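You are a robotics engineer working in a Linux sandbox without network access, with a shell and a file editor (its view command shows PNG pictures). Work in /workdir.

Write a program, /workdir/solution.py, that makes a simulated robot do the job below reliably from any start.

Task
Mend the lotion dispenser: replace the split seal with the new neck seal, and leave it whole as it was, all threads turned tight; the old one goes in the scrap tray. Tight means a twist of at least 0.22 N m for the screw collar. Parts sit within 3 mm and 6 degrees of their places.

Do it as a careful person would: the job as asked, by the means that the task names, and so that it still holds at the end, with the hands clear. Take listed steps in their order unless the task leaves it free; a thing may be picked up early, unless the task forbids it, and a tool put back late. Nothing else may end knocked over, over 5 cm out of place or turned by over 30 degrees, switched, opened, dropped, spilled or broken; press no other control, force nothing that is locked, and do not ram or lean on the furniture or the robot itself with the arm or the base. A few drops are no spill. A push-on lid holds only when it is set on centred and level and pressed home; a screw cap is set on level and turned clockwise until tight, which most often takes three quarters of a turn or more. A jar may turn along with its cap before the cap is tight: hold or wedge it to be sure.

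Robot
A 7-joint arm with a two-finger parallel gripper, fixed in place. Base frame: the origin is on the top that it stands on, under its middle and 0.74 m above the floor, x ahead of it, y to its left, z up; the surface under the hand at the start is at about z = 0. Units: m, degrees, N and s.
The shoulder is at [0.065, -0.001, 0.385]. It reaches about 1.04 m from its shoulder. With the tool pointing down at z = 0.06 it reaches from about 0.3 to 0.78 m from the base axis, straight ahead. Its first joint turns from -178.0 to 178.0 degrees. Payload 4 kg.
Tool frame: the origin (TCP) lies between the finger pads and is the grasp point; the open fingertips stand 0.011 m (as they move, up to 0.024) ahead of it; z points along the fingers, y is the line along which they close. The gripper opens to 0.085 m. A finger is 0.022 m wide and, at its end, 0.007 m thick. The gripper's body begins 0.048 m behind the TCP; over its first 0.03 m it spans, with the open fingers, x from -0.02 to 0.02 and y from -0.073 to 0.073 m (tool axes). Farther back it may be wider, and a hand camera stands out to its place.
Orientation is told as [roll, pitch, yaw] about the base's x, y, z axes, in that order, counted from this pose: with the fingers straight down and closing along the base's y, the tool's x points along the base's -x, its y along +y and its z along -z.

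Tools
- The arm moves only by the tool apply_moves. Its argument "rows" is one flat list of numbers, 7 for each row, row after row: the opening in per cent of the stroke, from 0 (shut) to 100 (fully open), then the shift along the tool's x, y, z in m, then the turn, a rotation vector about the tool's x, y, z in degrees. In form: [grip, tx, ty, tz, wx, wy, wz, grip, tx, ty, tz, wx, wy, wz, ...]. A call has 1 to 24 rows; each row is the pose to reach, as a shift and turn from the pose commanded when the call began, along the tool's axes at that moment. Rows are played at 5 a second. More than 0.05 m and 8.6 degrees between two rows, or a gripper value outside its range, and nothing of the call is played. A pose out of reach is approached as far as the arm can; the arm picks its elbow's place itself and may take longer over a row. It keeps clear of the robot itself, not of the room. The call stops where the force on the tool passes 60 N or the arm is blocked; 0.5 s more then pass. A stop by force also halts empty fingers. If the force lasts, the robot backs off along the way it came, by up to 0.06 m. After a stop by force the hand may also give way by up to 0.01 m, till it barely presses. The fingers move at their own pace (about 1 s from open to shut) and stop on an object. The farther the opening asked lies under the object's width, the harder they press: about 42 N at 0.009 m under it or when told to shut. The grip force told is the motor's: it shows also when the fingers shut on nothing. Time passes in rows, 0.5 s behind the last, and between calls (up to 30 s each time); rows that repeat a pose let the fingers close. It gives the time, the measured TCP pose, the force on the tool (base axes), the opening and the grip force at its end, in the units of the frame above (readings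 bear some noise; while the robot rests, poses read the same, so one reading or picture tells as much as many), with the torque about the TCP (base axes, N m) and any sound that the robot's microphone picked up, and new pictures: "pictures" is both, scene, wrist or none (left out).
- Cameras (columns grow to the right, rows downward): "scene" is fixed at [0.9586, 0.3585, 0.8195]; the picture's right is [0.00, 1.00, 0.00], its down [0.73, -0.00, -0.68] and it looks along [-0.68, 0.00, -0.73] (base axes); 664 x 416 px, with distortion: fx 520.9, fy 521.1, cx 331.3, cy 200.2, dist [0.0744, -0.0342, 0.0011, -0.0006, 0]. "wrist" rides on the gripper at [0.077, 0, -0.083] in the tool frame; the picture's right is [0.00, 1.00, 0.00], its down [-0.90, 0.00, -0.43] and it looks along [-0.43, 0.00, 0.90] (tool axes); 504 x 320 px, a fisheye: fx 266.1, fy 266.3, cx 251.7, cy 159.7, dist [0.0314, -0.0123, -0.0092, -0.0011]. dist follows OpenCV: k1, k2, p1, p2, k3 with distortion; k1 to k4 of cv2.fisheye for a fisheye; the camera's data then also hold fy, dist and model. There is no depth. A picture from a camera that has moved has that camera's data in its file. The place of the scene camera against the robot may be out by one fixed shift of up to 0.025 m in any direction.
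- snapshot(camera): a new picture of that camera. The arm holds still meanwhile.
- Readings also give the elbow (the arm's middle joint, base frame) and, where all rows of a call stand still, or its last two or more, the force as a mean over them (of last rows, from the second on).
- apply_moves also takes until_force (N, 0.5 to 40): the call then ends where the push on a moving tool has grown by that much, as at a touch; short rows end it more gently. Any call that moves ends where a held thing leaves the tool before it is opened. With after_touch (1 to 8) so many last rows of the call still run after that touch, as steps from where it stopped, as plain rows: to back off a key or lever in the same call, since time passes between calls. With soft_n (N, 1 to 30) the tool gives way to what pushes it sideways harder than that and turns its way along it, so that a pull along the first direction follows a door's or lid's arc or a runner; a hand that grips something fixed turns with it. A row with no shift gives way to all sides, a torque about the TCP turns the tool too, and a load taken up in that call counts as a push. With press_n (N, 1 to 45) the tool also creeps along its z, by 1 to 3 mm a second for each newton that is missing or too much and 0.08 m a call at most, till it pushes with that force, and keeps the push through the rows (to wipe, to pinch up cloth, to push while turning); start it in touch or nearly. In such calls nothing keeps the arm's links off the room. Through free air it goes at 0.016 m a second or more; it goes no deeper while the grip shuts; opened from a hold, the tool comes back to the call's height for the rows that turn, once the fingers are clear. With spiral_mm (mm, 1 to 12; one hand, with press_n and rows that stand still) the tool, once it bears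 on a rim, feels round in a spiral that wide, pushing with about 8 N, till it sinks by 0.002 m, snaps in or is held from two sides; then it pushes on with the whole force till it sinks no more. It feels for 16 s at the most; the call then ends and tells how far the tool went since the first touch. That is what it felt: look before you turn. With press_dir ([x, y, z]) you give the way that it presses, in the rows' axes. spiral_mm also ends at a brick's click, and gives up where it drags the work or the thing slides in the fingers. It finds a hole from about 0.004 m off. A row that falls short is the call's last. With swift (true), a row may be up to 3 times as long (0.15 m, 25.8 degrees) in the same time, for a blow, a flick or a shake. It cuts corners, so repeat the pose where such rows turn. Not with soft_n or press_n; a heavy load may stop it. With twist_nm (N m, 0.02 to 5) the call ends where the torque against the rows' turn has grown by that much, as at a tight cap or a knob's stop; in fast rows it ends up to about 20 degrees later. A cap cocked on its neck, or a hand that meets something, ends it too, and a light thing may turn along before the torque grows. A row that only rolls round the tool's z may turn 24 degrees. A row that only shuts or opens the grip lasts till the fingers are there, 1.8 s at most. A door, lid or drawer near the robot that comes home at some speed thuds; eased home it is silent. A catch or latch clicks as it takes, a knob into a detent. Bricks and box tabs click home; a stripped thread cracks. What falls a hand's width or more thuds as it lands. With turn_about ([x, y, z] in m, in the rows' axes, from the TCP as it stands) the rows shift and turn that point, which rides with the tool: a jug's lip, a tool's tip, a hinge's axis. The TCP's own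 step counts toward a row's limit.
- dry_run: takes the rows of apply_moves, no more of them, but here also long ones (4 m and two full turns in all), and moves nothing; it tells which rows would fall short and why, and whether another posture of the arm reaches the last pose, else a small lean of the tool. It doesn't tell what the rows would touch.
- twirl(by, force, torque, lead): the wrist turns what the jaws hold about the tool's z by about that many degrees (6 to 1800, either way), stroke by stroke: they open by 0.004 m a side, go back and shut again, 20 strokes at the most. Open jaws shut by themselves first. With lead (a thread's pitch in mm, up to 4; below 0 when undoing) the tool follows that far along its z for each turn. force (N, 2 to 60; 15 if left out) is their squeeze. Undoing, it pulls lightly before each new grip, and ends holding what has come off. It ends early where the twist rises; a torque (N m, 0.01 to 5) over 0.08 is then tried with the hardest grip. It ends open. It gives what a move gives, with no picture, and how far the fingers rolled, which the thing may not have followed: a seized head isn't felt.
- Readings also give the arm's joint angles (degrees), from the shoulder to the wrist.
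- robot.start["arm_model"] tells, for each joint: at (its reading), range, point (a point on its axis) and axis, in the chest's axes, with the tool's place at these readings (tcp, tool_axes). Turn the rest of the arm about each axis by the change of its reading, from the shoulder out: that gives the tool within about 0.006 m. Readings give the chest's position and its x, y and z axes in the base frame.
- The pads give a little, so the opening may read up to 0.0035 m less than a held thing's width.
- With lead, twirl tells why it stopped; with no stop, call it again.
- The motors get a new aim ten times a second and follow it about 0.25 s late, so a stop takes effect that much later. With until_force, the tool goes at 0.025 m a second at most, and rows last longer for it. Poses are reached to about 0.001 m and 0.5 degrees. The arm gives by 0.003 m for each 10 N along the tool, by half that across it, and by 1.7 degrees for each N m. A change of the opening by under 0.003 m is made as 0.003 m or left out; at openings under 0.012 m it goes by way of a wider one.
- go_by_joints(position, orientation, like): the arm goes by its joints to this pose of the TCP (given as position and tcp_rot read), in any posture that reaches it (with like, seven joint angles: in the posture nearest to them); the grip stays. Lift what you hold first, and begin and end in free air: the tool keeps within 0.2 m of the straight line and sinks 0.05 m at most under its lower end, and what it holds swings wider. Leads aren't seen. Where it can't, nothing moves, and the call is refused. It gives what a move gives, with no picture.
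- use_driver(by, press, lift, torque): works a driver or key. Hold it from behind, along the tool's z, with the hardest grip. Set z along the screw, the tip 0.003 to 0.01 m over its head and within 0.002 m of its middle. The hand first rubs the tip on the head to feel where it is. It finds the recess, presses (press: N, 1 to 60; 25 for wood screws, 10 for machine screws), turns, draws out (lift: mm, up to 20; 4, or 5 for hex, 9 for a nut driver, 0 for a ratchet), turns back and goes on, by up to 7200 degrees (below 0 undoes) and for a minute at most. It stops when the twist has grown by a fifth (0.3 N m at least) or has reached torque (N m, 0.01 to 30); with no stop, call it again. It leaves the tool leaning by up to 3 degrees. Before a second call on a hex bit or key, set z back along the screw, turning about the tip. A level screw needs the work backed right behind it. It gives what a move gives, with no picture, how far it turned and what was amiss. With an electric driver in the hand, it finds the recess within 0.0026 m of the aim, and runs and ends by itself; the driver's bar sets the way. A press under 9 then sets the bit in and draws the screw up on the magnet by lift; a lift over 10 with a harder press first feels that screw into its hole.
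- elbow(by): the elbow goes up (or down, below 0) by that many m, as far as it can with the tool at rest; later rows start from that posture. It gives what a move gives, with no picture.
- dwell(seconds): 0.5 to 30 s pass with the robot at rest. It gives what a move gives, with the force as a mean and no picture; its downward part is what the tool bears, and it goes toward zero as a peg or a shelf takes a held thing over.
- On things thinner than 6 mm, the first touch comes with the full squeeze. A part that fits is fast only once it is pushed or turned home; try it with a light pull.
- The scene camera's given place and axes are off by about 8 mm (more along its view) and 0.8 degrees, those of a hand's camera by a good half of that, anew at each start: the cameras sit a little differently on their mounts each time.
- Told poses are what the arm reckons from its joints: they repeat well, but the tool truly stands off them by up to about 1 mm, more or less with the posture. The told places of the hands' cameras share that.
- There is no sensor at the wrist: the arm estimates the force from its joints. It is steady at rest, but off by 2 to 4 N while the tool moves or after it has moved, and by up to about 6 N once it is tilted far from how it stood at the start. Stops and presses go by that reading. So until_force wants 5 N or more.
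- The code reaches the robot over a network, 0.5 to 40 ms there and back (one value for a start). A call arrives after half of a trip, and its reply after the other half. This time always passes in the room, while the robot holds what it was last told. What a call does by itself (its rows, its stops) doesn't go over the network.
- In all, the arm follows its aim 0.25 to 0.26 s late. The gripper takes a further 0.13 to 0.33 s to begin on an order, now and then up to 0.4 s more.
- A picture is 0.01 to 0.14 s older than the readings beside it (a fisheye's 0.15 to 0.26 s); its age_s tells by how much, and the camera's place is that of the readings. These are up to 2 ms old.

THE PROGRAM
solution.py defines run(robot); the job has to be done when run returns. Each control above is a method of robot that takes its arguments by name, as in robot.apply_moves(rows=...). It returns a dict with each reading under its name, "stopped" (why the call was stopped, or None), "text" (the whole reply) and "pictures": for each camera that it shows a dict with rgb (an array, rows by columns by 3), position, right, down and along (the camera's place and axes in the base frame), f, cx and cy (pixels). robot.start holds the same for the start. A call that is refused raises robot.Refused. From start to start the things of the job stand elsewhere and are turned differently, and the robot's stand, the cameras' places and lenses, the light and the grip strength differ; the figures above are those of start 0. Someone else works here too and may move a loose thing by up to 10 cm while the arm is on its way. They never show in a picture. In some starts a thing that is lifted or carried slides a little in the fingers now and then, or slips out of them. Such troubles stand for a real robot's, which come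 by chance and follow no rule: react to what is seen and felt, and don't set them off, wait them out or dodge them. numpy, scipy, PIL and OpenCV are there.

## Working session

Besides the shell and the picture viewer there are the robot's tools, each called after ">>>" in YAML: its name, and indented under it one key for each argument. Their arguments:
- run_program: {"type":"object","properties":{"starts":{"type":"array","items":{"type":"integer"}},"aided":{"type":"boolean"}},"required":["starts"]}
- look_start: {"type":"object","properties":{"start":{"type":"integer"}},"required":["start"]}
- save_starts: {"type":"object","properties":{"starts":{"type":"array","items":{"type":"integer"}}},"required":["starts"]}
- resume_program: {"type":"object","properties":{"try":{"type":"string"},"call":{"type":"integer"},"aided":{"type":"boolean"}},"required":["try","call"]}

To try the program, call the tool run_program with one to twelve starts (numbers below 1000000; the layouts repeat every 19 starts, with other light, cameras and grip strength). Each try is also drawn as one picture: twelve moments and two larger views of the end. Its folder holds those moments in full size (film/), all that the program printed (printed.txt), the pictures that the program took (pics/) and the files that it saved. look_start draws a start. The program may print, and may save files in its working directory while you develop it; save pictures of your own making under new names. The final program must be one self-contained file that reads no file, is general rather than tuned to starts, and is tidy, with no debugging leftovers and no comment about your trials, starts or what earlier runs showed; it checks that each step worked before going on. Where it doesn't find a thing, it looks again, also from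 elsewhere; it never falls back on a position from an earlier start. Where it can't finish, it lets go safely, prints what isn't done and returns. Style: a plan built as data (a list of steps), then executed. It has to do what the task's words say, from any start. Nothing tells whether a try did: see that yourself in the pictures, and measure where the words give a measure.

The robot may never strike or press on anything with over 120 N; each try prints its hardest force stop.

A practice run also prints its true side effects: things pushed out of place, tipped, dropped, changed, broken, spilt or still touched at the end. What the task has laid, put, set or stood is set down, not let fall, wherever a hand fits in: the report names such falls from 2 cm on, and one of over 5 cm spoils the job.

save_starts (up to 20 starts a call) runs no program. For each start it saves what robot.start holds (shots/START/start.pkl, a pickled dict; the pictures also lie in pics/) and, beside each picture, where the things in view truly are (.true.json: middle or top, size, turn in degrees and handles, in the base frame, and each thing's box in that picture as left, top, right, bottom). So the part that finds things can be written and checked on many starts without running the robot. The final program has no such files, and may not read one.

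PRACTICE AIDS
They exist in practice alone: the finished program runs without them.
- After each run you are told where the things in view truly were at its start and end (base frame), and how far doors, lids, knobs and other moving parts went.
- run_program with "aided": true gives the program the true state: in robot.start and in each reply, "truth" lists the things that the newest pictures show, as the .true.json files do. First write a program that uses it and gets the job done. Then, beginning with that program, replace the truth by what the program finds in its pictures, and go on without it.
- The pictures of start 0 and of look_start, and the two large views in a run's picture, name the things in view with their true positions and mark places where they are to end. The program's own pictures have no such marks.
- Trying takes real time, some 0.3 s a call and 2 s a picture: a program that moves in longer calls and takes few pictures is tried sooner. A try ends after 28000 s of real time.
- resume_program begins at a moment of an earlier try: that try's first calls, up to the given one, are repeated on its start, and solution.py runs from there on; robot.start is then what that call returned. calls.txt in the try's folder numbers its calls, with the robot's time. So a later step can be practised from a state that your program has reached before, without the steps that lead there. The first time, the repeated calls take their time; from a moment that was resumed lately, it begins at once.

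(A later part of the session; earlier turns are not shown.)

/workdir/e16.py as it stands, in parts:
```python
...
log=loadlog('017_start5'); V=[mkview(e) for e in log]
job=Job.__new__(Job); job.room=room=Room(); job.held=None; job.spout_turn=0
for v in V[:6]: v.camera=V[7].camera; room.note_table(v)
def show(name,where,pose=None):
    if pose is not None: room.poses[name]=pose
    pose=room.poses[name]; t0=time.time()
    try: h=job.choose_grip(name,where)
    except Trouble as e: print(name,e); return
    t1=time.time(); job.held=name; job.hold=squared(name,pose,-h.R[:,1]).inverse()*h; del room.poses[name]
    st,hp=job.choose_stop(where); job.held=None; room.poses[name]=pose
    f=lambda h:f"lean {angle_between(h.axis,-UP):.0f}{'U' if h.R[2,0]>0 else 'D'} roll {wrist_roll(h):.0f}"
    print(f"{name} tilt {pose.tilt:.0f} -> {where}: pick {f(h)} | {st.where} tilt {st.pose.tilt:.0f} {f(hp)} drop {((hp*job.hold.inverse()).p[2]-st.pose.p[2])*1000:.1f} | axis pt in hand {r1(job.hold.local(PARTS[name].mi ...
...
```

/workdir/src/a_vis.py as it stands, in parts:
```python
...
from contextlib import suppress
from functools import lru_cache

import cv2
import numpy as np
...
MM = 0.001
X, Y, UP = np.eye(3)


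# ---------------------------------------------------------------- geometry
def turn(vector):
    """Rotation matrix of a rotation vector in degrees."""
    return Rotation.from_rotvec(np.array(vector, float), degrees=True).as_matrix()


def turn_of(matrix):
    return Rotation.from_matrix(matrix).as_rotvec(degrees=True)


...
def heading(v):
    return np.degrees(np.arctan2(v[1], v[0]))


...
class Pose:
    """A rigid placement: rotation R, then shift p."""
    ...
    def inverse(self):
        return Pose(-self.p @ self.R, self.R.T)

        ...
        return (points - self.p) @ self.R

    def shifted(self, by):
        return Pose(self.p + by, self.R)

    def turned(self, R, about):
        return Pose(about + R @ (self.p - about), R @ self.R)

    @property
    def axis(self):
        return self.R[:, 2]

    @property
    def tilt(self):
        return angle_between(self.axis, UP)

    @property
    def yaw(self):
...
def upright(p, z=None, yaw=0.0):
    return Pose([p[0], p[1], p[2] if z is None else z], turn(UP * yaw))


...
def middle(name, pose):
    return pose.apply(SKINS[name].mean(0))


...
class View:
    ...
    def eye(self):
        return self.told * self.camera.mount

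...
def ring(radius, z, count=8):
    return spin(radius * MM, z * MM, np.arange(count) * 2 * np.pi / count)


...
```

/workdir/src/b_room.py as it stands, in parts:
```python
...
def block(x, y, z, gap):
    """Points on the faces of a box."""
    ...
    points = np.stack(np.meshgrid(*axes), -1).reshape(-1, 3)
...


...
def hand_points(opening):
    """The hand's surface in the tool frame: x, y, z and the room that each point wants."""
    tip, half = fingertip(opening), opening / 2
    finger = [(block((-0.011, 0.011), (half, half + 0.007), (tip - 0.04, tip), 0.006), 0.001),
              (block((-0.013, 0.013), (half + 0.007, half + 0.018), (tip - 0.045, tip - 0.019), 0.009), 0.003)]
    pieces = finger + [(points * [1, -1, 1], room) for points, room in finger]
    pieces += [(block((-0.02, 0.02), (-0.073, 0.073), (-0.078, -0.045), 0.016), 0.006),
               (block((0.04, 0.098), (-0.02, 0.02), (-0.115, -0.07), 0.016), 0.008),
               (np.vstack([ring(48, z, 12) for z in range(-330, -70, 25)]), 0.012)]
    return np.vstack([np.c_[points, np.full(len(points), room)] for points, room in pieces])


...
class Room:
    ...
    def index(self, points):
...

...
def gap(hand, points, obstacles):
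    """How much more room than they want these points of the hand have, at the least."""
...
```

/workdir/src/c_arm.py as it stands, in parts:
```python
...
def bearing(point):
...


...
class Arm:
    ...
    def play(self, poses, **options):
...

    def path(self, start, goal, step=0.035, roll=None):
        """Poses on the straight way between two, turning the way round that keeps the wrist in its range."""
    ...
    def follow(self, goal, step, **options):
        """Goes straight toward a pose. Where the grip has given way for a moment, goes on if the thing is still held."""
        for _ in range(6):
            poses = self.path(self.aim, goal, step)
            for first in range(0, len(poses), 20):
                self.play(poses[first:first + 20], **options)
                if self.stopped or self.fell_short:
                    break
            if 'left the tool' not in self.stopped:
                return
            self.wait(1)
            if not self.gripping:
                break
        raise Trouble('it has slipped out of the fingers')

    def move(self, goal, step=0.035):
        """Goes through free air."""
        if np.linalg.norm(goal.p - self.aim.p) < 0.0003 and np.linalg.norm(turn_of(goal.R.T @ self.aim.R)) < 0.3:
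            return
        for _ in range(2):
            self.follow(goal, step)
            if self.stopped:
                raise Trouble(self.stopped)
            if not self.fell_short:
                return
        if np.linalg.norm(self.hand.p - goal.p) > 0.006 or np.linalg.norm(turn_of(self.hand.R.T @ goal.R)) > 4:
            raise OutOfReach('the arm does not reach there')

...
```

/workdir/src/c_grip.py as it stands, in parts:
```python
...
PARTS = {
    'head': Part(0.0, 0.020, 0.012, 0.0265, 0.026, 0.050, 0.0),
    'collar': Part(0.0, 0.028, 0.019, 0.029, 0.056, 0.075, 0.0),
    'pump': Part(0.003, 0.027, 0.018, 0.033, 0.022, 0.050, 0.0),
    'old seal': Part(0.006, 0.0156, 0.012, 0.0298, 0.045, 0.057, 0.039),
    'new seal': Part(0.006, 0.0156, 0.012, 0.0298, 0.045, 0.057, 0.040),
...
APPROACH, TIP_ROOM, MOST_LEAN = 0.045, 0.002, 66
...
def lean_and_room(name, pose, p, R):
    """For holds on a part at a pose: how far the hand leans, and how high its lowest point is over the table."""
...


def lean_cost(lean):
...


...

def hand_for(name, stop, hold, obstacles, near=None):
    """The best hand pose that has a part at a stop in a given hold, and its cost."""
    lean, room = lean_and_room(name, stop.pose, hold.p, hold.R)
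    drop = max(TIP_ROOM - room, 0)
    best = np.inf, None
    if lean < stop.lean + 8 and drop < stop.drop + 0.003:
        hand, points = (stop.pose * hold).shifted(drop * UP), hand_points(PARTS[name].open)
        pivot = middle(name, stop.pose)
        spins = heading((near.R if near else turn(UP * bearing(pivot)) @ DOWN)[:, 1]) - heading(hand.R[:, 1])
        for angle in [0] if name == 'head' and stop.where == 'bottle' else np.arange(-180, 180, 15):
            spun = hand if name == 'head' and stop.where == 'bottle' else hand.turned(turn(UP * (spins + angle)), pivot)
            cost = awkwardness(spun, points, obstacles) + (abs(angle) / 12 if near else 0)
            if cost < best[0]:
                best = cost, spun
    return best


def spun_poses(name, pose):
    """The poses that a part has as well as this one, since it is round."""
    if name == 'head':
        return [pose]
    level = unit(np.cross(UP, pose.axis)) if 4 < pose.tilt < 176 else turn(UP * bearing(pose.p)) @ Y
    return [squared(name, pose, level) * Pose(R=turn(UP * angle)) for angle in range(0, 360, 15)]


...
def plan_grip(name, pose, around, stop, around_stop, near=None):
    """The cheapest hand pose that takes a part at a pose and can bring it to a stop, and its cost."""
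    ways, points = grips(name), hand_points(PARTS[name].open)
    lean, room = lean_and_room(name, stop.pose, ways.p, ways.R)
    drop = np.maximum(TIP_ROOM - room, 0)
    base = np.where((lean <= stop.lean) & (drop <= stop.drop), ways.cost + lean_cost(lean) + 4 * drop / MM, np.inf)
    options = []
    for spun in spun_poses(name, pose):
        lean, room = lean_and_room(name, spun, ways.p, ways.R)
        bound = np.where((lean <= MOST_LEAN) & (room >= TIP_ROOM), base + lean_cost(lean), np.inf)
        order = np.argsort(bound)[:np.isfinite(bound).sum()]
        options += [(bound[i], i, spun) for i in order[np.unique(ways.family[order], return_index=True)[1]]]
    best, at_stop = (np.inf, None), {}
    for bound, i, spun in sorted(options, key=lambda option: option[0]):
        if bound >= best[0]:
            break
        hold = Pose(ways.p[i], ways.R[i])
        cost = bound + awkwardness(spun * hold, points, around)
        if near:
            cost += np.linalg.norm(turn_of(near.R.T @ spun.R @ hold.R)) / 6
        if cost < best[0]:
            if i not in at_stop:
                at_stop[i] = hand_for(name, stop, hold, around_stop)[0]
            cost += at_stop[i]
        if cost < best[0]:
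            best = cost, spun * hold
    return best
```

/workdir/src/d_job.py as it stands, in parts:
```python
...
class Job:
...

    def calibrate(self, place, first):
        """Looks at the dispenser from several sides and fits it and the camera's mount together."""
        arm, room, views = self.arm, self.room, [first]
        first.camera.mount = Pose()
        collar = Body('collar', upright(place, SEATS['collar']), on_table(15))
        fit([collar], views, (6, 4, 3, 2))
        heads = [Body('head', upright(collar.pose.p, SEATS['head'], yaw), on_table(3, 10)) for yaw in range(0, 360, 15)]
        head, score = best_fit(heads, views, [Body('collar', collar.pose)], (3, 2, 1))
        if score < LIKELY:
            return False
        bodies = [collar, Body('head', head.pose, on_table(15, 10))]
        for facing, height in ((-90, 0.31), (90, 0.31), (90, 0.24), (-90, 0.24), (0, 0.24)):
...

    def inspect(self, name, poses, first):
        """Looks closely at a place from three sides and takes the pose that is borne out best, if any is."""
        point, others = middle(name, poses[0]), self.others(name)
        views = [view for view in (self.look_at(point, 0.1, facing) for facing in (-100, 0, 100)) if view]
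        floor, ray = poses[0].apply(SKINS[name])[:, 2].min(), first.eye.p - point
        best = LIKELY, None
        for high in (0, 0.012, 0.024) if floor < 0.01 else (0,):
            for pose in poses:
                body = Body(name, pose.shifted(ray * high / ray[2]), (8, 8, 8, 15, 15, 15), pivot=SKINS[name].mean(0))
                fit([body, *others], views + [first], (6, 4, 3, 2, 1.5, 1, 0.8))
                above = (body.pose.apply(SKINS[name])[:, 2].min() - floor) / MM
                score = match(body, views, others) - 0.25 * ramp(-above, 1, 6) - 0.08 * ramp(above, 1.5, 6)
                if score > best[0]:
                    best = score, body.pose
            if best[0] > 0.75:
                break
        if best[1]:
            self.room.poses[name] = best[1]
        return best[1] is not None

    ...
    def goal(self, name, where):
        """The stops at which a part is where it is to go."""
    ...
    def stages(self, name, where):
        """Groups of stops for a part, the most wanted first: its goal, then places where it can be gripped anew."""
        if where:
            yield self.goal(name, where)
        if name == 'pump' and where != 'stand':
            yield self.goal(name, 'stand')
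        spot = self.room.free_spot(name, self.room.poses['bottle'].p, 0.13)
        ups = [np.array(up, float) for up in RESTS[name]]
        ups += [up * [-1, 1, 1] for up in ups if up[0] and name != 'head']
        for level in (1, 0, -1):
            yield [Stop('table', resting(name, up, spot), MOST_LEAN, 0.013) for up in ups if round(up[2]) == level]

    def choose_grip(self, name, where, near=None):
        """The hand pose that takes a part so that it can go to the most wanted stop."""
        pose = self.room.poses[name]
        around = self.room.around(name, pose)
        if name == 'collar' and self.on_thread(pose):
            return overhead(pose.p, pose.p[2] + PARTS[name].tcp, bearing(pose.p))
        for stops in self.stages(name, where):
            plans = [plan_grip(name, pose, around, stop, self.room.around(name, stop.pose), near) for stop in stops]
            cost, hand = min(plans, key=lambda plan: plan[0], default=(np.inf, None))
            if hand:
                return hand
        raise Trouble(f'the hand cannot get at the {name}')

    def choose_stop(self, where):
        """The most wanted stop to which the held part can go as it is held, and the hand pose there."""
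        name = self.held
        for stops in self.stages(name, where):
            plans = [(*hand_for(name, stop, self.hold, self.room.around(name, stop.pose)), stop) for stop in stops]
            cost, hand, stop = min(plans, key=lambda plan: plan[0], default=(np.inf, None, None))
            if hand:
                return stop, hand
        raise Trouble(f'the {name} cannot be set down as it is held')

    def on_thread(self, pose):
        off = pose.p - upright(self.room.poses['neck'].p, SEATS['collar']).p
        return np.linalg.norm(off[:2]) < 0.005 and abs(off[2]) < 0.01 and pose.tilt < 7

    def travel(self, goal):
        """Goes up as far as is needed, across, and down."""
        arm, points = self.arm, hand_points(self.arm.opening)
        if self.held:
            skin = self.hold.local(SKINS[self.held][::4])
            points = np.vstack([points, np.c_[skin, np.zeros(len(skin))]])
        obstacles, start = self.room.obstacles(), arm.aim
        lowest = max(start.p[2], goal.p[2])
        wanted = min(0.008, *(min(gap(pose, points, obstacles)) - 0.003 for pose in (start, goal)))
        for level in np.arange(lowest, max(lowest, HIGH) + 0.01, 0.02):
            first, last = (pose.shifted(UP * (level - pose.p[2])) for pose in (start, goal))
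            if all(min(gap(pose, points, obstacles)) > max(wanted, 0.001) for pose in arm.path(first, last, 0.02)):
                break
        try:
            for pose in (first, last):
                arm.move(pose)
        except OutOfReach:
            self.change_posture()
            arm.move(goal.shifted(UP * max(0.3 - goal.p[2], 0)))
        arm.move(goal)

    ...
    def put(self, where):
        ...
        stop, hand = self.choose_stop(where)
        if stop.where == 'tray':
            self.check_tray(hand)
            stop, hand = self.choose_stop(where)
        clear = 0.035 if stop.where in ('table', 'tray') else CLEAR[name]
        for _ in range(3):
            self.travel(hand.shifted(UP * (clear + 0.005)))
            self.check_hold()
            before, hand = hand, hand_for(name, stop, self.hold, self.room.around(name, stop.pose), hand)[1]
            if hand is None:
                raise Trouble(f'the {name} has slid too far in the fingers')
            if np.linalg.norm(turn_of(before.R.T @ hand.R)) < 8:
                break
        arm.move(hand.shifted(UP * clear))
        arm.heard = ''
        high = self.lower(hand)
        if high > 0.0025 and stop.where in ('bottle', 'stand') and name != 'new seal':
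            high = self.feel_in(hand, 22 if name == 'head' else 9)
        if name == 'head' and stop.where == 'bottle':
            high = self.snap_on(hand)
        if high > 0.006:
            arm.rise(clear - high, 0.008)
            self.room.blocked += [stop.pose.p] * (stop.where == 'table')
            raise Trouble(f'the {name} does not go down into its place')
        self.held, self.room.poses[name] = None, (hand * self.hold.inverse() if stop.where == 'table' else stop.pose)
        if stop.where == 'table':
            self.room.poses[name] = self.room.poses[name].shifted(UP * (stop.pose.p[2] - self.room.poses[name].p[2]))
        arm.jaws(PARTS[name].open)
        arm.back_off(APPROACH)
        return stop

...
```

```bash
cd /workdir && python3 - <<'E'
s=open('src/b_room.py').read()
s=s.replace("(block((0.04, 0.098), (-0.02, 0.02), (-0.115, -0.07), 0.016), 0.008)","(block((0.04, 0.087), (-0.025, 0.025), (-0.115, -0.08), 0.016), 0.007)")
s=s.replace("(np.vstack([ring(48, z, 12) for z in range(-330, -70, 25)]), 0.012)","(np.vstack([ring(52, z, 12) for z in range(-334, -70, 25)]), 0.008)")
open('src/b_room.py','w').write(s)
s=open('src/c_grip.py').read()
a=s.index("def hand_for("); b=s.index("def spun_poses(")
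s=s[:a]+'''def hand_for(name, stop, hold, obstacles, further=lambda hand: 0):
    """The best hand pose that has a part at a stop in a given hold, and its cost, with what further costs it has."""
    lean, room = lean_and_room(name, stop.pose, hold.p, hold.R)
    drop = max(TIP_ROOM - room, 0)
    if lean > stop.lean + 8 or drop > stop.drop + 0.003:
        return np.inf, None
    hands, points = [(stop.pose * hold).shifted(drop * UP)], hand_points(PARTS[name].open)
    if name != 'head' or stop.where != 'bottle':
        pivot = middle(name, stop.pose)
        ahead = bearing(pivot) - 90 - heading(hands[0].R[:, 1])
        hands = [hands[0].turned(turn(UP * (ahead + angle)), pivot) for angle in range(-180, 180, 15)]
    best = np.inf, None
    for cost, hand in sorted(((awkwardness(hand, points, obstacles), hand) for hand in hands), key=first):
        if cost < best[0]:
            best = min(best, (cost + further(hand), hand), key=first)
    return best[0] + lean_cost(lean) + 4 * drop / MM, best[1]


'''+s[b:]
s=s.replace("key=lambda option: option[0]","key=first")
s=s.replace("""            if i not in at_stop:
                at_stop[i] = hand_for(name, stop, hold, around_stop)[0]
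""","""            if i not in at_stop:
                at_stop[i] = hand_for(name, stop, hold, around_stop)[0] - at_best[i]
""")
s=s.replace("""    base = np.where((lean <= stop.lean) & (drop <= stop.drop), ways.cost + lean_cost(lean) + 4 * drop / MM, np.inf)
""","""    at_best = lean_cost(lean) + 4 * drop / MM
    base = np.where((lean <= stop.lean) & (drop <= stop.drop), ways.cost + at_best, np.inf)
""")
s=s.replace("cost += np.linalg.norm(turn_of(near.R.T @ spun.R @ hold.R)) / 6","cost += (spun * hold).turn_to(near) / 6")
open('src/c_grip.py','w').write(s)
s=open('src/a_vis.py').read()
s=s.replace("from functools import lru_cache\n","from functools import lru_cache\nfrom operator import itemgetter\n")
s=s.replace("X, Y, UP = np.eye(3)\n","X, Y, UP = np.eye(3)\nfirst = itemgetter(0)\n")
s=s.replace('''    @property
    def axis(self):''','''    def turn_to(self, other):
        return np.linalg.norm(turn_of(self.R.T @ other.R))

    @property
    def axis(self):''')
open('src/a_vis.py','w').write(s)
s=open('src/c_arm.py').read()
s=s.replace("np.linalg.norm(turn_of(goal.R.T @ self.aim.R)) < 0.3","goal.turn_to(self.aim) < 0.3").replace("np.linalg.norm(turn_of(self.hand.R.T @ goal.R)) > 4","goal.turn_to(self.hand) > 4")
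s=s.replace("""            for first in range(0, len(poses), 20):
                self.play(poses[first:first + 20], **options)""","""            for row in range(0, len(poses), 20):
                self.play(poses[row:row + 20], **options)""")
open('src/c_arm.py','w').write(s)
s=open('src/d_job.py').read()
s=s.replace("def calibrate(self, place, first):","def calibrate(self, place, view):").replace("""self.room, [first]
        first.camera.mount = Pose()""","""self.room, [view]
        view.camera.mount = Pose()""")
s=s.replace("def inspect(self, name, poses, first):","def inspect(self, name, poses, far):").replace("first.eye.p - point","far.eye.p - point").replace("views + [first]","views + [far]")
s=s.replace("""            first, last = (pose.shifted(UP * (level - pose.p[2])) for pose in (start, goal))
            if all(min(gap(pose, points, obstacles)) > max(wanted, 0.001) for pose in arm.path(first, last, 0.02)):""","""            corners = [pose.shifted(UP * (level - pose.p[2])) for pose in (start, goal)]
            if all(min(gap(pose, points, obstacles)) > max(wanted, 0.001) for pose in arm.path(*corners, 0.02)):""").replace("for pose in (first, last):","for pose in corners:")
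s=s.replace("key=lambda plan: plan[0]","key=first")
s=s.replace("""        ups += [up * [-1, 1, 1] for up in ups if up[0] and name != 'head']
""","""        ups += [X] if name == 'head' else [up * [-1, 1, 1] for up in ups if up[0]]
""")
s=s.replace("""        name = self.held
        for stops in self.stages(name, where):
            plans = [(*hand_for(name, stop, self.hold, self.room.around(name, stop.pose)), stop) for stop in stops]
""","""        name, room = self.held, self.room

        def next_stage(stop):
            \"\"\"A part that is laid on its side should lie so that it can be stood up from there.\"\"\"
            if stop.where != 'table' or abs(stop.pose.axis[2]) > 0.5:
                return lambda hand: 0
            target = self.goal(name, 'stand')[0] if name == 'pump' else stop._replace(pose=upright(stop.pose.p))
            around = room.around(name, stop.pose), room.around(name, target.pose)
            return lambda hand: min(plan_grip(name, self.left_at(stop, hand), around[0], target, around[1])[0], 999)

        for stops in self.stages(name, where):
            plans = [(*hand_for(name, stop, self.hold, room.around(name, stop.pose), next_stage(stop)), stop) for stop in stops]
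""")
s=s.replace('''    def on_thread(self''','''    def left_at(self, stop, hand):
        """The pose in which the held part comes to rest when the hand lets it go at a stop."""
        pose = hand * self.hold.inverse()
        return upright(pose.p, stop.pose.p[2]) * Pose(R=pose.R) if stop.where == 'table' else stop.pose

    def on_thread(self''')
s=s.replace("""            before, hand = hand, hand_for(name, stop, self.hold, self.room.around(name, stop.pose), hand)[1]
""","""            before = hand
            hand = hand_for(name, stop, self.hold, self.room.around(name, stop.pose), lambda h: h.turn_to(before))[1]
""").replace("if np.linalg.norm(turn_of(before.R.T @ hand.R)) < 8:","if hand.turn_to(before) < 8:")
s=s.replace("""        self.held, self.room.poses[name] = None, (hand * self.hold.inverse() if stop.where == 'table' else stop.pose)
        if stop.where == 'table':
            self.room.poses[name] = self.room.poses[name].shifted(UP * (stop.pose.p[2] - self.room.poses[name].p[2]))
""","""        self.held, self.room.poses[name] = None, self.left_at(stop, hand)
""")
open('src/d_job.py','w').write(s)
s=open('e16.py').read()
s=s.replace("t1=time.time(); job.held","job.held").replace("room.poses[name]=pose\n    f=","room.poses[name]=pose; t1=time.time()\n    f=")
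open('e16.py','w').write(s)
E
python3 e16.py | tail -14; ./build.sh z_dev
```

```text
new seal tilt 180 -> bottle: pick lean 50D roll -31 | table tilt 90 lean 40U roll 18 drop 0.0 | axis pt in hand [12.0, 0.0, 20.8] 1.5s
new seal tilt 180 -> bottle: pick lean 50D roll -31 | table tilt 90 lean 40U roll 18 drop 0.0 | axis pt in hand [12.0, 0.0, 20.8] 1.5s
pump tilt 79 -> bottle: pick lean 34U roll 9 | stand tilt 0 lean 45D roll 0 drop -0.0 | axis pt in hand [3.0, -0.0, 15.0] 0.3s
pump tilt 79 -> bottle: pick lean 58U roll 47 | bottle tilt 0 lean 25D roll 0 drop -0.0 | axis pt in hand [-3.0, -0.0, 18.0] 0.4s
collar tilt 90 -> bottle: pick lean 40U roll 6 | table tilt 0 lean 50D roll 14 drop 0.0 | axis pt in hand [-0.0, 0.0, 10.0] 0.2s
collar tilt 90 -> bottle: pick lean 40D roll -15 | table tilt 0 lean 50U roll 0 drop -0.0 | axis pt in hand [0.0, -0.0, 10.0] 0.2s
collar tilt 180 -> bottle: pick lean 45D roll -31 | table tilt 90 lean 45U roll 4 drop -0.0 | axis pt in hand [6.0, 0.0, 16.0] 1.2s
collar tilt 180 -> bottle: pick lean 45D roll -31 | table tilt 90 lean 45U roll 4 drop -0.0 | axis pt in hand [6.0, 0.0, 16.0] 1.4s
head tilt 90 -> bottle: pick lean 45U roll 1 | table tilt 0 lean 45D roll -23 drop 13.0 | axis pt in hand [-12.0, 0.0, 14.5] 0.1s
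head tilt 90 -> bottle: pick lean 4D roll -13 | table tilt 90 lean 4D roll 1 drop -0.0 | axis pt in hand [15.0, 0.0, 17.5] 1.2s
head tilt 90 -> bottle: pick lean 4D roll 24 | table tilt 90 lean 4D roll -1 drop -0.0 | axis pt in hand [15.0, 0.0, 17.5] 1.4s
head tilt 90 -> bottle: pick lean 45U roll -9 | table tilt 0 lean 45D roll 1 drop 13.0 | axis pt in hand [-12.0, -0.0, 14.5] 0.1s
head tilt 180 -> bottle: pick lean 45U roll 2 | table tilt 90 lean 45D roll -21 drop 3.6 | axis pt in hand [-6.0, 0.0, 20.5] 0.7s
head tilt 180 -> bottle: pick lean 40U roll -15 | table tilt 90 lean 50D roll -22 drop 4.4 | axis pt in hand [-6.0, 0.0, 20.5] 0.5s
1619 solution.py
```

>>> run_program:
  starts: [100,101,102,103,104,105,106,107]

```text
start 100: the program ran to its end; ended at 469 s after 251 calls; force stops 0; side effects: none; picture: runs/020_start100/film.png
truly, at the start (base frame, m): neck seal middle [0.329, 0.662, 0.008], turned 50.0 degrees; lotion pump middle [0.24, 0.467, 0.12], turned 45.0 degrees; screw collar middle [0.24, 0.467, 0.135], turned 45.0 degrees; pump head middle [0.254, 0.481, 0.189], turned 45.0 degrees; scrap top [0.494, 0.578, 0.004], turned 42.0 degrees; bulk lotion bottle middle [0.24, 0.467, 0.069], turned 45.0 degrees
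truly, at the end (base frame, m): lotion pump middle [0.24, 0.465, 0.119], turned 45.0 degrees; screw collar middle [0.24, 0.466, 0.135], turned 178.0 degrees; pump head middle [0.255, 0.479, 0.189], turned 44.0 degrees; split seal middle [0.494, 0.579, 0.012], turned 59.0 degrees; scrap top [0.495, 0.579, 0.004], turned 42.0 degrees; bulk lotion bottle middle [0.24, 0.466, 0.069], turned 46.0 degrees; scrap tray middle [0.495, 0.579, 0.011], turned 42.0 degrees; dispenser leaflet middle [0.202, 0.821, 0.133], turned 49.0 degrees
The dispenser is mended.

start 101: the program ran to its end; ended at 555 s after 284 calls; force stops 0; side effects: none; picture: runs/020_start101/film.png
truly, at the start (base frame, m): neck seal middle [0.577, -0.072, 0.008], turned 110.0 degrees; lotion pump middle [0.45, 0.01, 0.12], turned 0.0 degrees; screw collar middle [0.45, 0.01, 0.135], turned 0.0 degrees; pump head middle [0.47, 0.01, 0.189], turned 0.0 degrees; scrap top [0.677, -0.061, 0.004], turned 98.0 degrees
truly, at the end (base frame, m): lotion pump middle [0.449, 0.01, 0.119], turned 2.0 degrees; screw collar middle [0.45, 0.01, 0.135], turned 95.0 degrees; pump head middle [0.469, 0.01, 0.191], turned 1.0 degrees; split seal middle [0.677, -0.061, 0.012], turned -7.0 degrees; scrap top [0.677, -0.061, 0.004], turned 98.0 degrees; bulk lotion bottle middle [0.45, 0.01, 0.069], turned 2.0 degrees; scrap tray middle [0.677, -0.061, 0.011], turned 98.0 degrees; dispenser leaflet middle [0.716, 0.263, 0.133], turned -4.0 degrees
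  head: it has slipped out of the fingers
The dispenser is mended.

start 102: the program ran to its end; ended at 455 s after 242 calls; force stops 0; side effects: none; picture: runs/020_start102/film.png
truly, at the start (base frame, m): neck seal middle [0.577, -0.088, 0.008], turned 32.0 degrees; lotion pump middle [0.45, 0.06, 0.12], turned 0.0 degrees; screw collar middle [0.45, 0.06, 0.135], turned 0.0 degrees; pump head middle [0.47, 0.06, 0.189], turned 0.0 degrees; scrap top [0.682, 0.072, 0.004], turned -44.0 degrees; dispenser leaflet middle [0.638, 0.348, 0.133], turned 1.0 degrees; bulk lotion bottle middle [0.45, 0.06, 0.069], turned 0.0 degrees
truly, at the end (base frame, m): lotion pump middle [0.45, 0.059, 0.119], turned -1.0 degrees; screw collar middle [0.45, 0.059, 0.135], turned 126.0 degrees; pump head middle [0.469, 0.059, 0.189], turned 1.0 degrees; split seal middle [0.684, 0.073, 0.012], turned 11.0 degrees; scrap top [0.682, 0.073, 0.004], turned -44.0 degrees; bulk lotion bottle middle [0.45, 0.059, 0.069], turned 0.0 degrees; scrap tray middle [0.682, 0.073, 0.011], turned -44.0 degrees; dispenser leaflet middle [0.638, 0.348, 0.133], turned 1.0 degrees
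The dispenser is mended.

start 103: the program ran to its end; ended at 587 s after 321 calls; force stops 0; side effects: none; picture: runs/020_start103/film.png
truly, at the start (base frame, m): neck seal middle [0.543, -0.022, 0.008], turned -74.0 degrees; lotion pump middle [0.4, 0.11, 0.12], turned 0.0 degrees; screw collar middle [0.4, 0.11, 0.135], turned 0.0 degrees; pump head middle [0.42, 0.11, 0.189], turned 0.0 degrees; scrap top [0.669, 0.127, 0.004], turned -176.0 degrees; bulk lotion bottle middle [0.4, 0.11, 0.069], turned 0.0 degrees
truly, at the end (base frame, m): lotion pump middle [0.401, 0.109, 0.119], turned 1.0 degrees; screw collar middle [0.401, 0.109, 0.135], turned 111.0 degrees; pump head middle [0.42, 0.108, 0.189], turned -2.0 degrees; split seal middle [0.671, 0.128, 0.012], turned 39.0 degrees; scrap top [0.669, 0.127, 0.004], turned -176.0 degrees; bulk lotion bottle middle [0.401, 0.109, 0.069], turned 1.0 degrees; scrap tray middle [0.669, 0.127, 0.011], turned -176.0 degrees
  new seal: it has slipped out of the fingers
  new seal: it has slipped out of the fingers
The dispenser is mended.

start 104: the program ran to its end; ended at 505 s after 281 calls; force stops 0; side effects: none; picture: runs/020_start104/film.png
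truly, at the start (base frame, m): neck seal middle [0.285, 0.628, 0.008], turned -98.0 degrees; lotion pump middle [0.17, 0.537, 0.12], turned 45.0 degrees; screw collar middle [0.17, 0.537, 0.135], turned 45.0 degrees; pump head middle [0.184, 0.551, 0.189], turned 45.0 degrees; scrap top [0.428, 0.663, 0.004], turned 71.0 degrees
truly, at the end (base frame, m): lotion pump middle [0.169, 0.536, 0.119], turned 45.0 degrees; screw collar middle [0.17, 0.536, 0.135], turned 173.0 degrees; pump head middle [0.183, 0.55, 0.189], turned 45.0 degrees; split seal middle [0.426, 0.665, 0.012], turned 27.0 degrees; scrap top [0.426, 0.665, 0.004], turned 71.0 degrees; bulk lotion bottle middle [0.17, 0.536, 0.069], turned 46.0 degrees; scrap tray middle [0.426, 0.665, 0.011], turned 71.0 degrees
  old seal: it has slipped out of the fingers
The dispenser is mended.

start 105: the program ran to its end; ended at 450 s after 237 calls; force stops 0; side effects: none; picture: runs/020_start105/film.png
truly, at the start (base frame, m): neck seal middle [0.532, -0.077, 0.008], turned -34.0 degrees; lotion pump middle [0.45, 0.11, 0.12], turned 0.0 degrees; screw collar middle [0.45, 0.11, 0.135], turned 0.0 degrees; pump head middle [0.47, 0.11, 0.189], turned 0.0 degrees; scrap top [0.729, 0.105, 0.004], turned 23.0 degrees
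truly, at the end (base frame, m): lotion pump middle [0.45, 0.109, 0.119], turned 1.0 degrees; screw collar middle [0.45, 0.109, 0.135], turned 132.0 degrees; pump head middle [0.469, 0.109, 0.189], turned -1.0 degrees; split seal middle [0.73, 0.105, 0.012], turned -48.0 degrees; scrap top [0.729, 0.106, 0.004], turned 23.0 degrees; bulk lotion bottle middle [0.45, 0.109, 0.069], turned -1.0 degrees; dispenser leaflet middle [0.673, 0.323, 0.133], turned -2.0 degrees; scrap tray middle [0.729, 0.106, 0.011], turned 23.0 degrees
The dispenser is mended.

start 106: the program ran to its end; ended at 508 s after 280 calls; force stops 0; side effects: none; picture: runs/020_start106/film.png
truly, at the start (base frame, m): neck seal middle [0.623, 0.035, 0.008], turned -124.0 degrees; lotion pump middle [0.5, 0.16, 0.12], turned 0.0 degrees; screw collar middle [0.5, 0.16, 0.135], turned 0.0 degrees; pump head middle [0.52, 0.16, 0.189], turned 0.0 degrees; scrap top [0.735, 0.157, 0.004], turned -136.0 degrees
truly, at the end (base frame, m): lotion pump middle [0.501, 0.161, 0.119], turned 1.0 degrees; screw collar middle [0.5, 0.161, 0.135], turned 129.0 degrees; pump head middle [0.521, 0.16, 0.189], turned -1.0 degrees; split seal middle [0.738, 0.156, 0.012], turned -36.0 degrees; scrap top [0.735, 0.157, 0.004], turned -136.0 degrees; bulk lotion bottle middle [0.5, 0.161, 0.069], turned 1.0 degrees; scrap tray middle [0.735, 0.157, 0.011], turned -136.0 degrees
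  old seal: it has slipped out of the fingers
The dispenser is mended.

start 107: the program ran to its end; ended at 487 s after 263 calls; force stops 0; side effects: none; picture: runs/020_start107/film.png
truly, at the start (base frame, m): neck seal middle [0.457, 0.565, 0.008], turned -15.0 degrees; lotion pump middle [0.24, 0.537, 0.12], turned 45.0 degrees; screw collar middle [0.24, 0.537, 0.135], turned 45.0 degrees; pump head middle [0.254, 0.551, 0.189], turned 45.0 degrees; scrap top [0.367, 0.662, 0.004], turned 37.0 degrees; bulk lotion bottle middle [0.24, 0.537, 0.069], turned 45.0 degrees
truly, at the end (base frame, m): lotion pump middle [0.24, 0.538, 0.119], turned 46.0 degrees; screw collar middle [0.24, 0.538, 0.135], turned 173.0 degrees; pump head middle [0.254, 0.552, 0.189], turned 46.0 degrees; split seal middle [0.367, 0.664, 0.012], turned 53.0 degrees; scrap top [0.367, 0.662, 0.004], turned 37.0 degrees; bulk lotion bottle middle [0.24, 0.538, 0.069], turned 46.0 degrees; scrap tray middle [0.367, 0.662, 0.011], turned 37.0 degrees; dispenser leaflet middle [0.224, 0.819, 0.133], turned 53.0 degrees
The dispenser is mended.
```

```bash
cd /workdir && cat > lg.sh <<'E'
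#!/bin/bash
# lg.sh run "from-pattern" "to-pattern"
sed -n "/$2/,/$3/p" runs/$1/dev.txt | grep -v '^    refit' | sed 's/stopped in row/row/; s/the force on the tool changed by as much[ a-z]*/touch/; s/apply_moves//; s/the tool went since the first touch/went/' | cut -c1-${4:-190}
E
chmod +x lg.sh; ./lg.sh 020_start101 "== pull" "== unscrew"; ./lg.sh 020_start101 "== press the" "cpu"; echo; ./lg.sh 020_start103 "== fit the" "== put the pump"
```

```text
== pull the head off #20 t=33.9
    choose_grip head lean 0D roll -1 at [449.0, 10.0, 204.0]
    measure [6] head 0.82 [449.2, 9.4, 178.0] 
    choose_grip head lean 0D roll -1 at [449.0, 9.0, 204.0]
    #28 50.3   {'heard': 'pop'} [0.449, 0.0092, 0.2209] [-0.3, -0.1, 0.5] 0.026
    check_hold [7] head in hand [0.7, -0.2, 25.9] [-0.3, 1.1, 0.1] sc 0.84 w 0.026 f 28.4 
    choose_stop table tilt 0 lean 1U roll -1 at [450.0, -149.0, 26.0]
    check_hold [8] head in hand [0.2, 0.4, 25.9] [0.0, 1.9, -9.1] sc 0.95 w 0.0256 f 27.8 
    lower -0.4
    measure [9] head 0.99 [452.5, -147.6, 0.0] 
== unscrew the collar #42 t=65.2
== press the head on #213 t=433.1
    choose_grip head lean 0U roll -9 at [453.0, -148.0, 27.0]
    measure [39] head 0.99 [452.5, -147.6, 0.0] 
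    choose_grip head lean 0U roll -9 at [453.0, -148.0, 27.0]
    check_hold [40] head in hand [-0.5, 0.2, 26.6] [0.1, 0.7, 0.4] sc 0.93 w 0.026 f 28.1 
    choose_stop bottle tilt 0 lean 1U roll -1 at [450.0, 9.0, 205.0]
    #227 452.9  row 4: the held thing left the tool; the commande {} [0.4504, -0.0328, 0.2356] [0.2, -0.1, 1.9] 0.0
>>   head: it has slipped out of the fingers
    recover #231 held None [450.0, -33.0, 282.0]
    inspect [47] #256 head True [633.2, -279.3, -0.7] tilt 0 
    choose_grip head lean 0D roll -46 at [633.0, -279.0, 29.0]
    measure [48] head 0.99 [633.4, -279.2, -0.7] 
    choose_grip head lean 0D roll -46 at [634.0, -279.0, 29.0]
    check_hold [49] head in hand [0.3, 0.7, 28.9] [0.0, 0.6, 0.0] sc 0.91 w 0.026 f 27.7 
    choose_stop bottle tilt 0 lean 1U roll -1 at [449.0, 9.0, 207.0]
    check_hold [50] head in hand [-0.2, -0.1, 28.1] [-0.1, 1.3, 0.1] sc 0.89 w 0.026 f 27.8 
    #276 532.5  row 5: touch{} [0.4492, 0.0084, 0.2141] [0.1, 0.6, -1.7] 0.026
    lower 8.0
    #277 546.9  row 3: it sank and bears again, or is held from t {'went': [-0.002, 0.0014, -0.0045], 'heard': 'snap'} [0.4473, 0.01, 0.2079] [0.1, -0.6, -7.8] 0.026
    feel_in 1.8
    snap_on 1.8
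    measure [51] head 0.87 [447.3, 9.6, 178.0] 
>> The dispenser is mended.
cpu 38 calls 284

== fit the new seal #126 t=230.5
    choose_grip new seal lean 0D roll 0 at [544.0, -24.0, 30.0]
    measure [24] new seal 0.98 [543.6, -21.9, 0.0] 
    choose_grip new seal lean 0D roll -0 at [544.0, -22.0, 30.0]
    #133 240.6  row 2: the held thing left the tool; the commande {} [0.5436, -0.0218, 0.0293] [-0.6, 1.3, -0.6] 0.0412
    #134 241.6  row 4: the held thing left the tool; the commande {} [0.5433, -0.022, 0.0434] [-1.3, 0.9, -1.4] 0.0404
>>   new seal: it has slipped out of the fingers
    recover #138 held None [542.0, -22.0, 89.0]
    inspect [28] #154 new seal True [544.0, -22.3, 0.2] tilt 1 
    choose_grip new seal lean 1D roll 2 at [544.0, -23.0, 30.0]
    measure [29] new seal 0.99 [543.9, -22.3, 0.2] 
    choose_grip new seal lean 1D roll 2 at [544.0, -23.0, 30.0]
    #162 284.7  row 2: the held thing left the tool; the commande {} [0.5436, -0.0225, 0.03] [-0.6, 1.1, 0.6] 0.0416
    #163 285.9  row 4: the held thing left the tool; the commande {} [0.5437, -0.0225, 0.0462] [-2.0, 1.1, 0.0] 0.042
>>   new seal: it has slipped out of the fingers
    recover #167 held None [543.0, -23.0, 92.0]
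    inspect [33] #182 new seal True [543.3, -22.4, -0.0] tilt 1 
    choose_grip new seal lean 1U roll 2 at [543.0, -23.0, 30.0]
    measure [34] new seal 0.00 [543.8, -22.1, -0.0] 
    inspect [38] #203 new seal True [532.2, 60.7, -0.3] tilt 1 
    choose_grip new seal lean 1D roll 3 at [532.0, 60.0, 29.0]
    measure [39] new seal 0.98 [531.6, 60.6, -0.3] 
    choose_grip new seal lean 1D roll 3 at [532.0, 60.0, 29.0]
    check_hold [40] new seal in hand [1.4, 0.6, 27.3] [0.5, -0.5, -0.3] sc 0.93 w 0.0408 f 3.0 
    choose_stop bottle tilt 0 lean 1D roll 1 at [400.0, 109.0, 154.0]
    check_hold [41] new seal in hand [1.2, 0.3, 27.0] [0.3, -0.9, -0.3] sc 0.89 w 0.0408 f 2.4 
    #222 368.4  row 7: the held thing left the tool; the commande {} [0.4002, 0.1096, 0.1555] [0.1, 0.4, 0.3] 0.0408
    #224 371.1  row 2: touch{} [0.4004, 0.1097, 0.1555] [0.3, 0.5, -0.2] 0.0408
    lower 1.5
    #229 380.2  row 19: touch{} [0.4013, 0.1099, 0.1667] [-0.5, 0.7, 1.6] 0.0296
    measure [42] new seal 0.98 [400.4, 109.1, 127.0] 
== put the pump back #233 t=383.9
```

```bash
cd /workdir && for s in 100 101 102 103 104 105 106 107; do echo "-- $s"; ./lg.sh 020_start$s "== press the" "cpu" | grep -A3 -B1 '^    lower' | grep -v snap_on | cut -c1-170; done; sed -n '128,140p' runs/020_start103/calls.txt | cut -c1-200; ./lg.sh 020_start104 "== put the split" "== look"; ./lg.sh 020_start106 "== put the split" "== look"
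```

```text
-- 100
    #240 441.8  row 6: touch{} [0.2396, 0.4653, 0.2113] [-2.1, -0.3, -0.6] 0.026
    lower 7.1
    #241 458.9   {'went': [0.0001, -0.0012, -0.0015]} [0.2397, 0.4642, 0.2089] [0.0, -2.8, 10.8] 0.026
    feel_in 4.7
    #244 461.6   {'heard': 'snap'} [0.2401, 0.4643, 0.2042] [0.5, -4.1, 14.4] 0.026
-- 101
    #276 532.5  row 5: touch{} [0.4492, 0.0084, 0.2141] [0.1, 0.6, -1.7] 0.026
    lower 8.0
    #277 546.9  row 3: it sank and bears again, or is held from t {'went': [-0.002, 0.0014, -0.0045], 'heard': 'snap'} [0.4473, 0.01, 0.2079] [0.1, -0.6, -7.8] 0.026
    feel_in 1.8
-- 102
    #234 445.2  row 5: touch{} [0.449, 0.059, 0.2128] [-0.7, 1.3, 3.5] 0.026
    lower 9.6
    #235 448.1  row 3: it sank and bears again, or is held from t {'went': [0.0002, -0.0001, -0.0082], 'heard': 'snap'} [0.4493, 0.059, 0.2037] [0.1, 2.1, 3.5] 0.026
    feel_in 0.5
-- 103
    #313 567.5  row 6: touch{} [0.4003, 0.1092, 0.2101] [-2.0, 1.0, 0.8] 0.026
    lower 6.4
    #314 579.4  row 3: it sank and bears again, or is held from t {'went': [0.001, -0.0008, -0.0057], 'heard': 'snap'} [0.4013, 0.1085, 0.2043] [0.1, 0.9, 0.4] 0.026
    feel_in 0.6
-- 104
    #267 484.4  row 5: touch{} [0.1678, 0.5365, 0.2102] [-1.3, 1.5, 1.3] 0.026
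    lower 7.6
    #268 493.0  row 3: it sank and bears again, or is held from t {'went': [-0.0011, -0.0022, -0.0013]} [0.1669, 0.5345, 0.2085] [-2.1, -0.2, 4.7] 0.026
    feel_in 5.9
    #274 498.4   {'heard': 'snap'} [0.167, 0.5348, 0.2034] [-1.7, -4.4, 12.7] 0.026
-- 105
    #229 439.8  row 5: touch{} [0.4492, 0.1092, 0.2137] [-0.4, -0.3, 0.5] 0.0261
    lower 9.3
    #230 443.1  row 3: it sank and bears again, or is held from t {'went': [-0.0002, 0.0, -0.0088], 'heard': 'snap'} [0.4491, 0.1092, 0.2041] [0.0, 0.2, -1.3] 0.0261
    feel_in -0.3
-- 106
    #268 480.2  row 6: touch{} [0.4997, 0.1604, 0.2112] [1.0, -0.3, -3.4] 0.026
    lower 6.5
    #269 497.3   {'went': [0.0005, 0.0006, -0.0015]} [0.5003, 0.161, 0.2089] [-1.9, -3.6, 6.5] 0.026
    feel_in 4.2
    #273 501.0   {'heard': 'snap'} [0.5006, 0.1609, 0.2043] [-3.5, -5.7, 14.4] 0.026
-- 107
    #255 476.3  row 4: touch{} [0.2393, 0.5363, 0.2143] [0.5, -2.7, 6.0] 0.0255
    lower 10.7
    #256 479.2  row 3: it sank and bears again, or is held from t {'went': [0.0001, 0.0003, -0.0099], 'heard': 'snap'} [0.2394, 0.5362, 0.2031] [-0.5, 1.0, 0.6] 0.0255
    feel_in -0.5
128 234.0 s apply_moves
129 235.0 s dwell
130 235.0 s snapshot
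131 236.3 s apply_moves
132 238.6 s apply_moves
133 240.6 s apply_moves
134 241.6 s apply_moves
135 243.1 s dwell
136 246.7 s dwell
137 248.0 s apply_moves
138 249.1 s apply_moves
139 250.6 s apply_moves
140 253.3 s apply_moves
== put the split seal in the scrap tray #100 t=195.3
    choose_grip old seal lean 15U roll -0 at [168.0, 533.0, 156.0]
    measure [20] old seal 0.96 [168.9, 536.1, 127.0] 
    choose_grip old seal lean 15U roll 0 at [168.0, 532.0, 156.0]
    #108 208.6  row 2: the held thing left the tool; the commande {} [0.1677, 0.5309, 0.1565] [-1.9, 0.6, 1.9] 0.0428
    #109 210.1  row 4: the held thing left the tool; the commande {} [0.1679, 0.5311, 0.1731] [-2.9, -0.8, -1.5] 0.0387
>>   old seal: it has slipped out of the fingers
    recover #113 held None [165.0, 520.0, 216.0]
    inspect [24] #128 old seal True [168.8, 537.1, 126.8] tilt 1 
    choose_grip old seal lean 15U roll 2 at [168.0, 533.0, 156.0]
    measure [25] old seal 0.97 [168.8, 536.8, 126.8] 
    choose_grip old seal lean 15U roll 2 at [168.0, 532.0, 156.0]
    check_hold [26] old seal in hand [-2.9, 0.1, 29.0] [-0.1, 13.8, -0.1] sc 0.86 w 0.04 f 3.5 
    choose_stop tray tilt 0 lean 14U roll -0 at [427.0, 659.0, 33.0]
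    choose_stop tray tilt 0 lean 14U roll -0 at [424.0, 660.0, 33.0]
    check_hold [28] old seal in hand [-3.1, 0.3, 29.1] [-0.4, 13.9, -0.0] sc 0.78 w 0.04 f 3.8 
    lower 0.6
    measure [29] old seal 0.87 [424.9, 664.5, 4.0] 
== look at the open neck #154 t=272.0
== put the split seal in the scrap tray #95 t=191.3
    choose_grip old seal lean 0D roll -0 at [500.0, 160.0, 157.0]
    measure [18] old seal 0.94 [499.5, 160.1, 127.0] 
    choose_grip old seal lean 0D roll 0 at [500.0, 160.0, 157.0]
    #105 203.8  row 2: the held thing left the tool; the commande {} [0.4995, 0.1601, 0.1564] [-0.6, -1.2, -1.5] 0.0408
    #106 205.5  row 4: the held thing left the tool; the commande {} [0.4992, 0.1606, 0.1719] [-0.4, -1.3, -0.2] 0.0387
>>   old seal: it has slipped out of the fingers
    recover #110 held None [500.0, 161.0, 217.0]
    inspect [22] #126 old seal True [499.7, 160.3, 126.5] tilt 1 
    choose_grip old seal lean 1D roll -0 at [500.0, 161.0, 156.0]
    measure [23] old seal 0.94 [499.5, 160.6, 126.5] 
    choose_grip old seal lean 1D roll -0 at [500.0, 161.0, 156.0]
    check_hold [24] old seal in hand [-2.5, -0.5, 32.2] [0.0, 0.7, 0.1] sc 0.89 w 0.0387 f 6.4 
    choose_stop tray tilt 0 lean 1U roll -30 at [736.0, 156.0, 36.0]
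    choose_stop tray tilt 0 lean 1U roll -30 at [736.0, 156.0, 36.0]
    check_hold [26] old seal in hand [-2.4, -0.3, 32.2] [0.4, 0.6, 0.1] sc 0.75 w 0.0387 f 5.7 
    lower -1.0
    measure [27] old seal 0.78 [737.8, 155.9, 4.0] 
== look at the open neck #153 t=266.7
```

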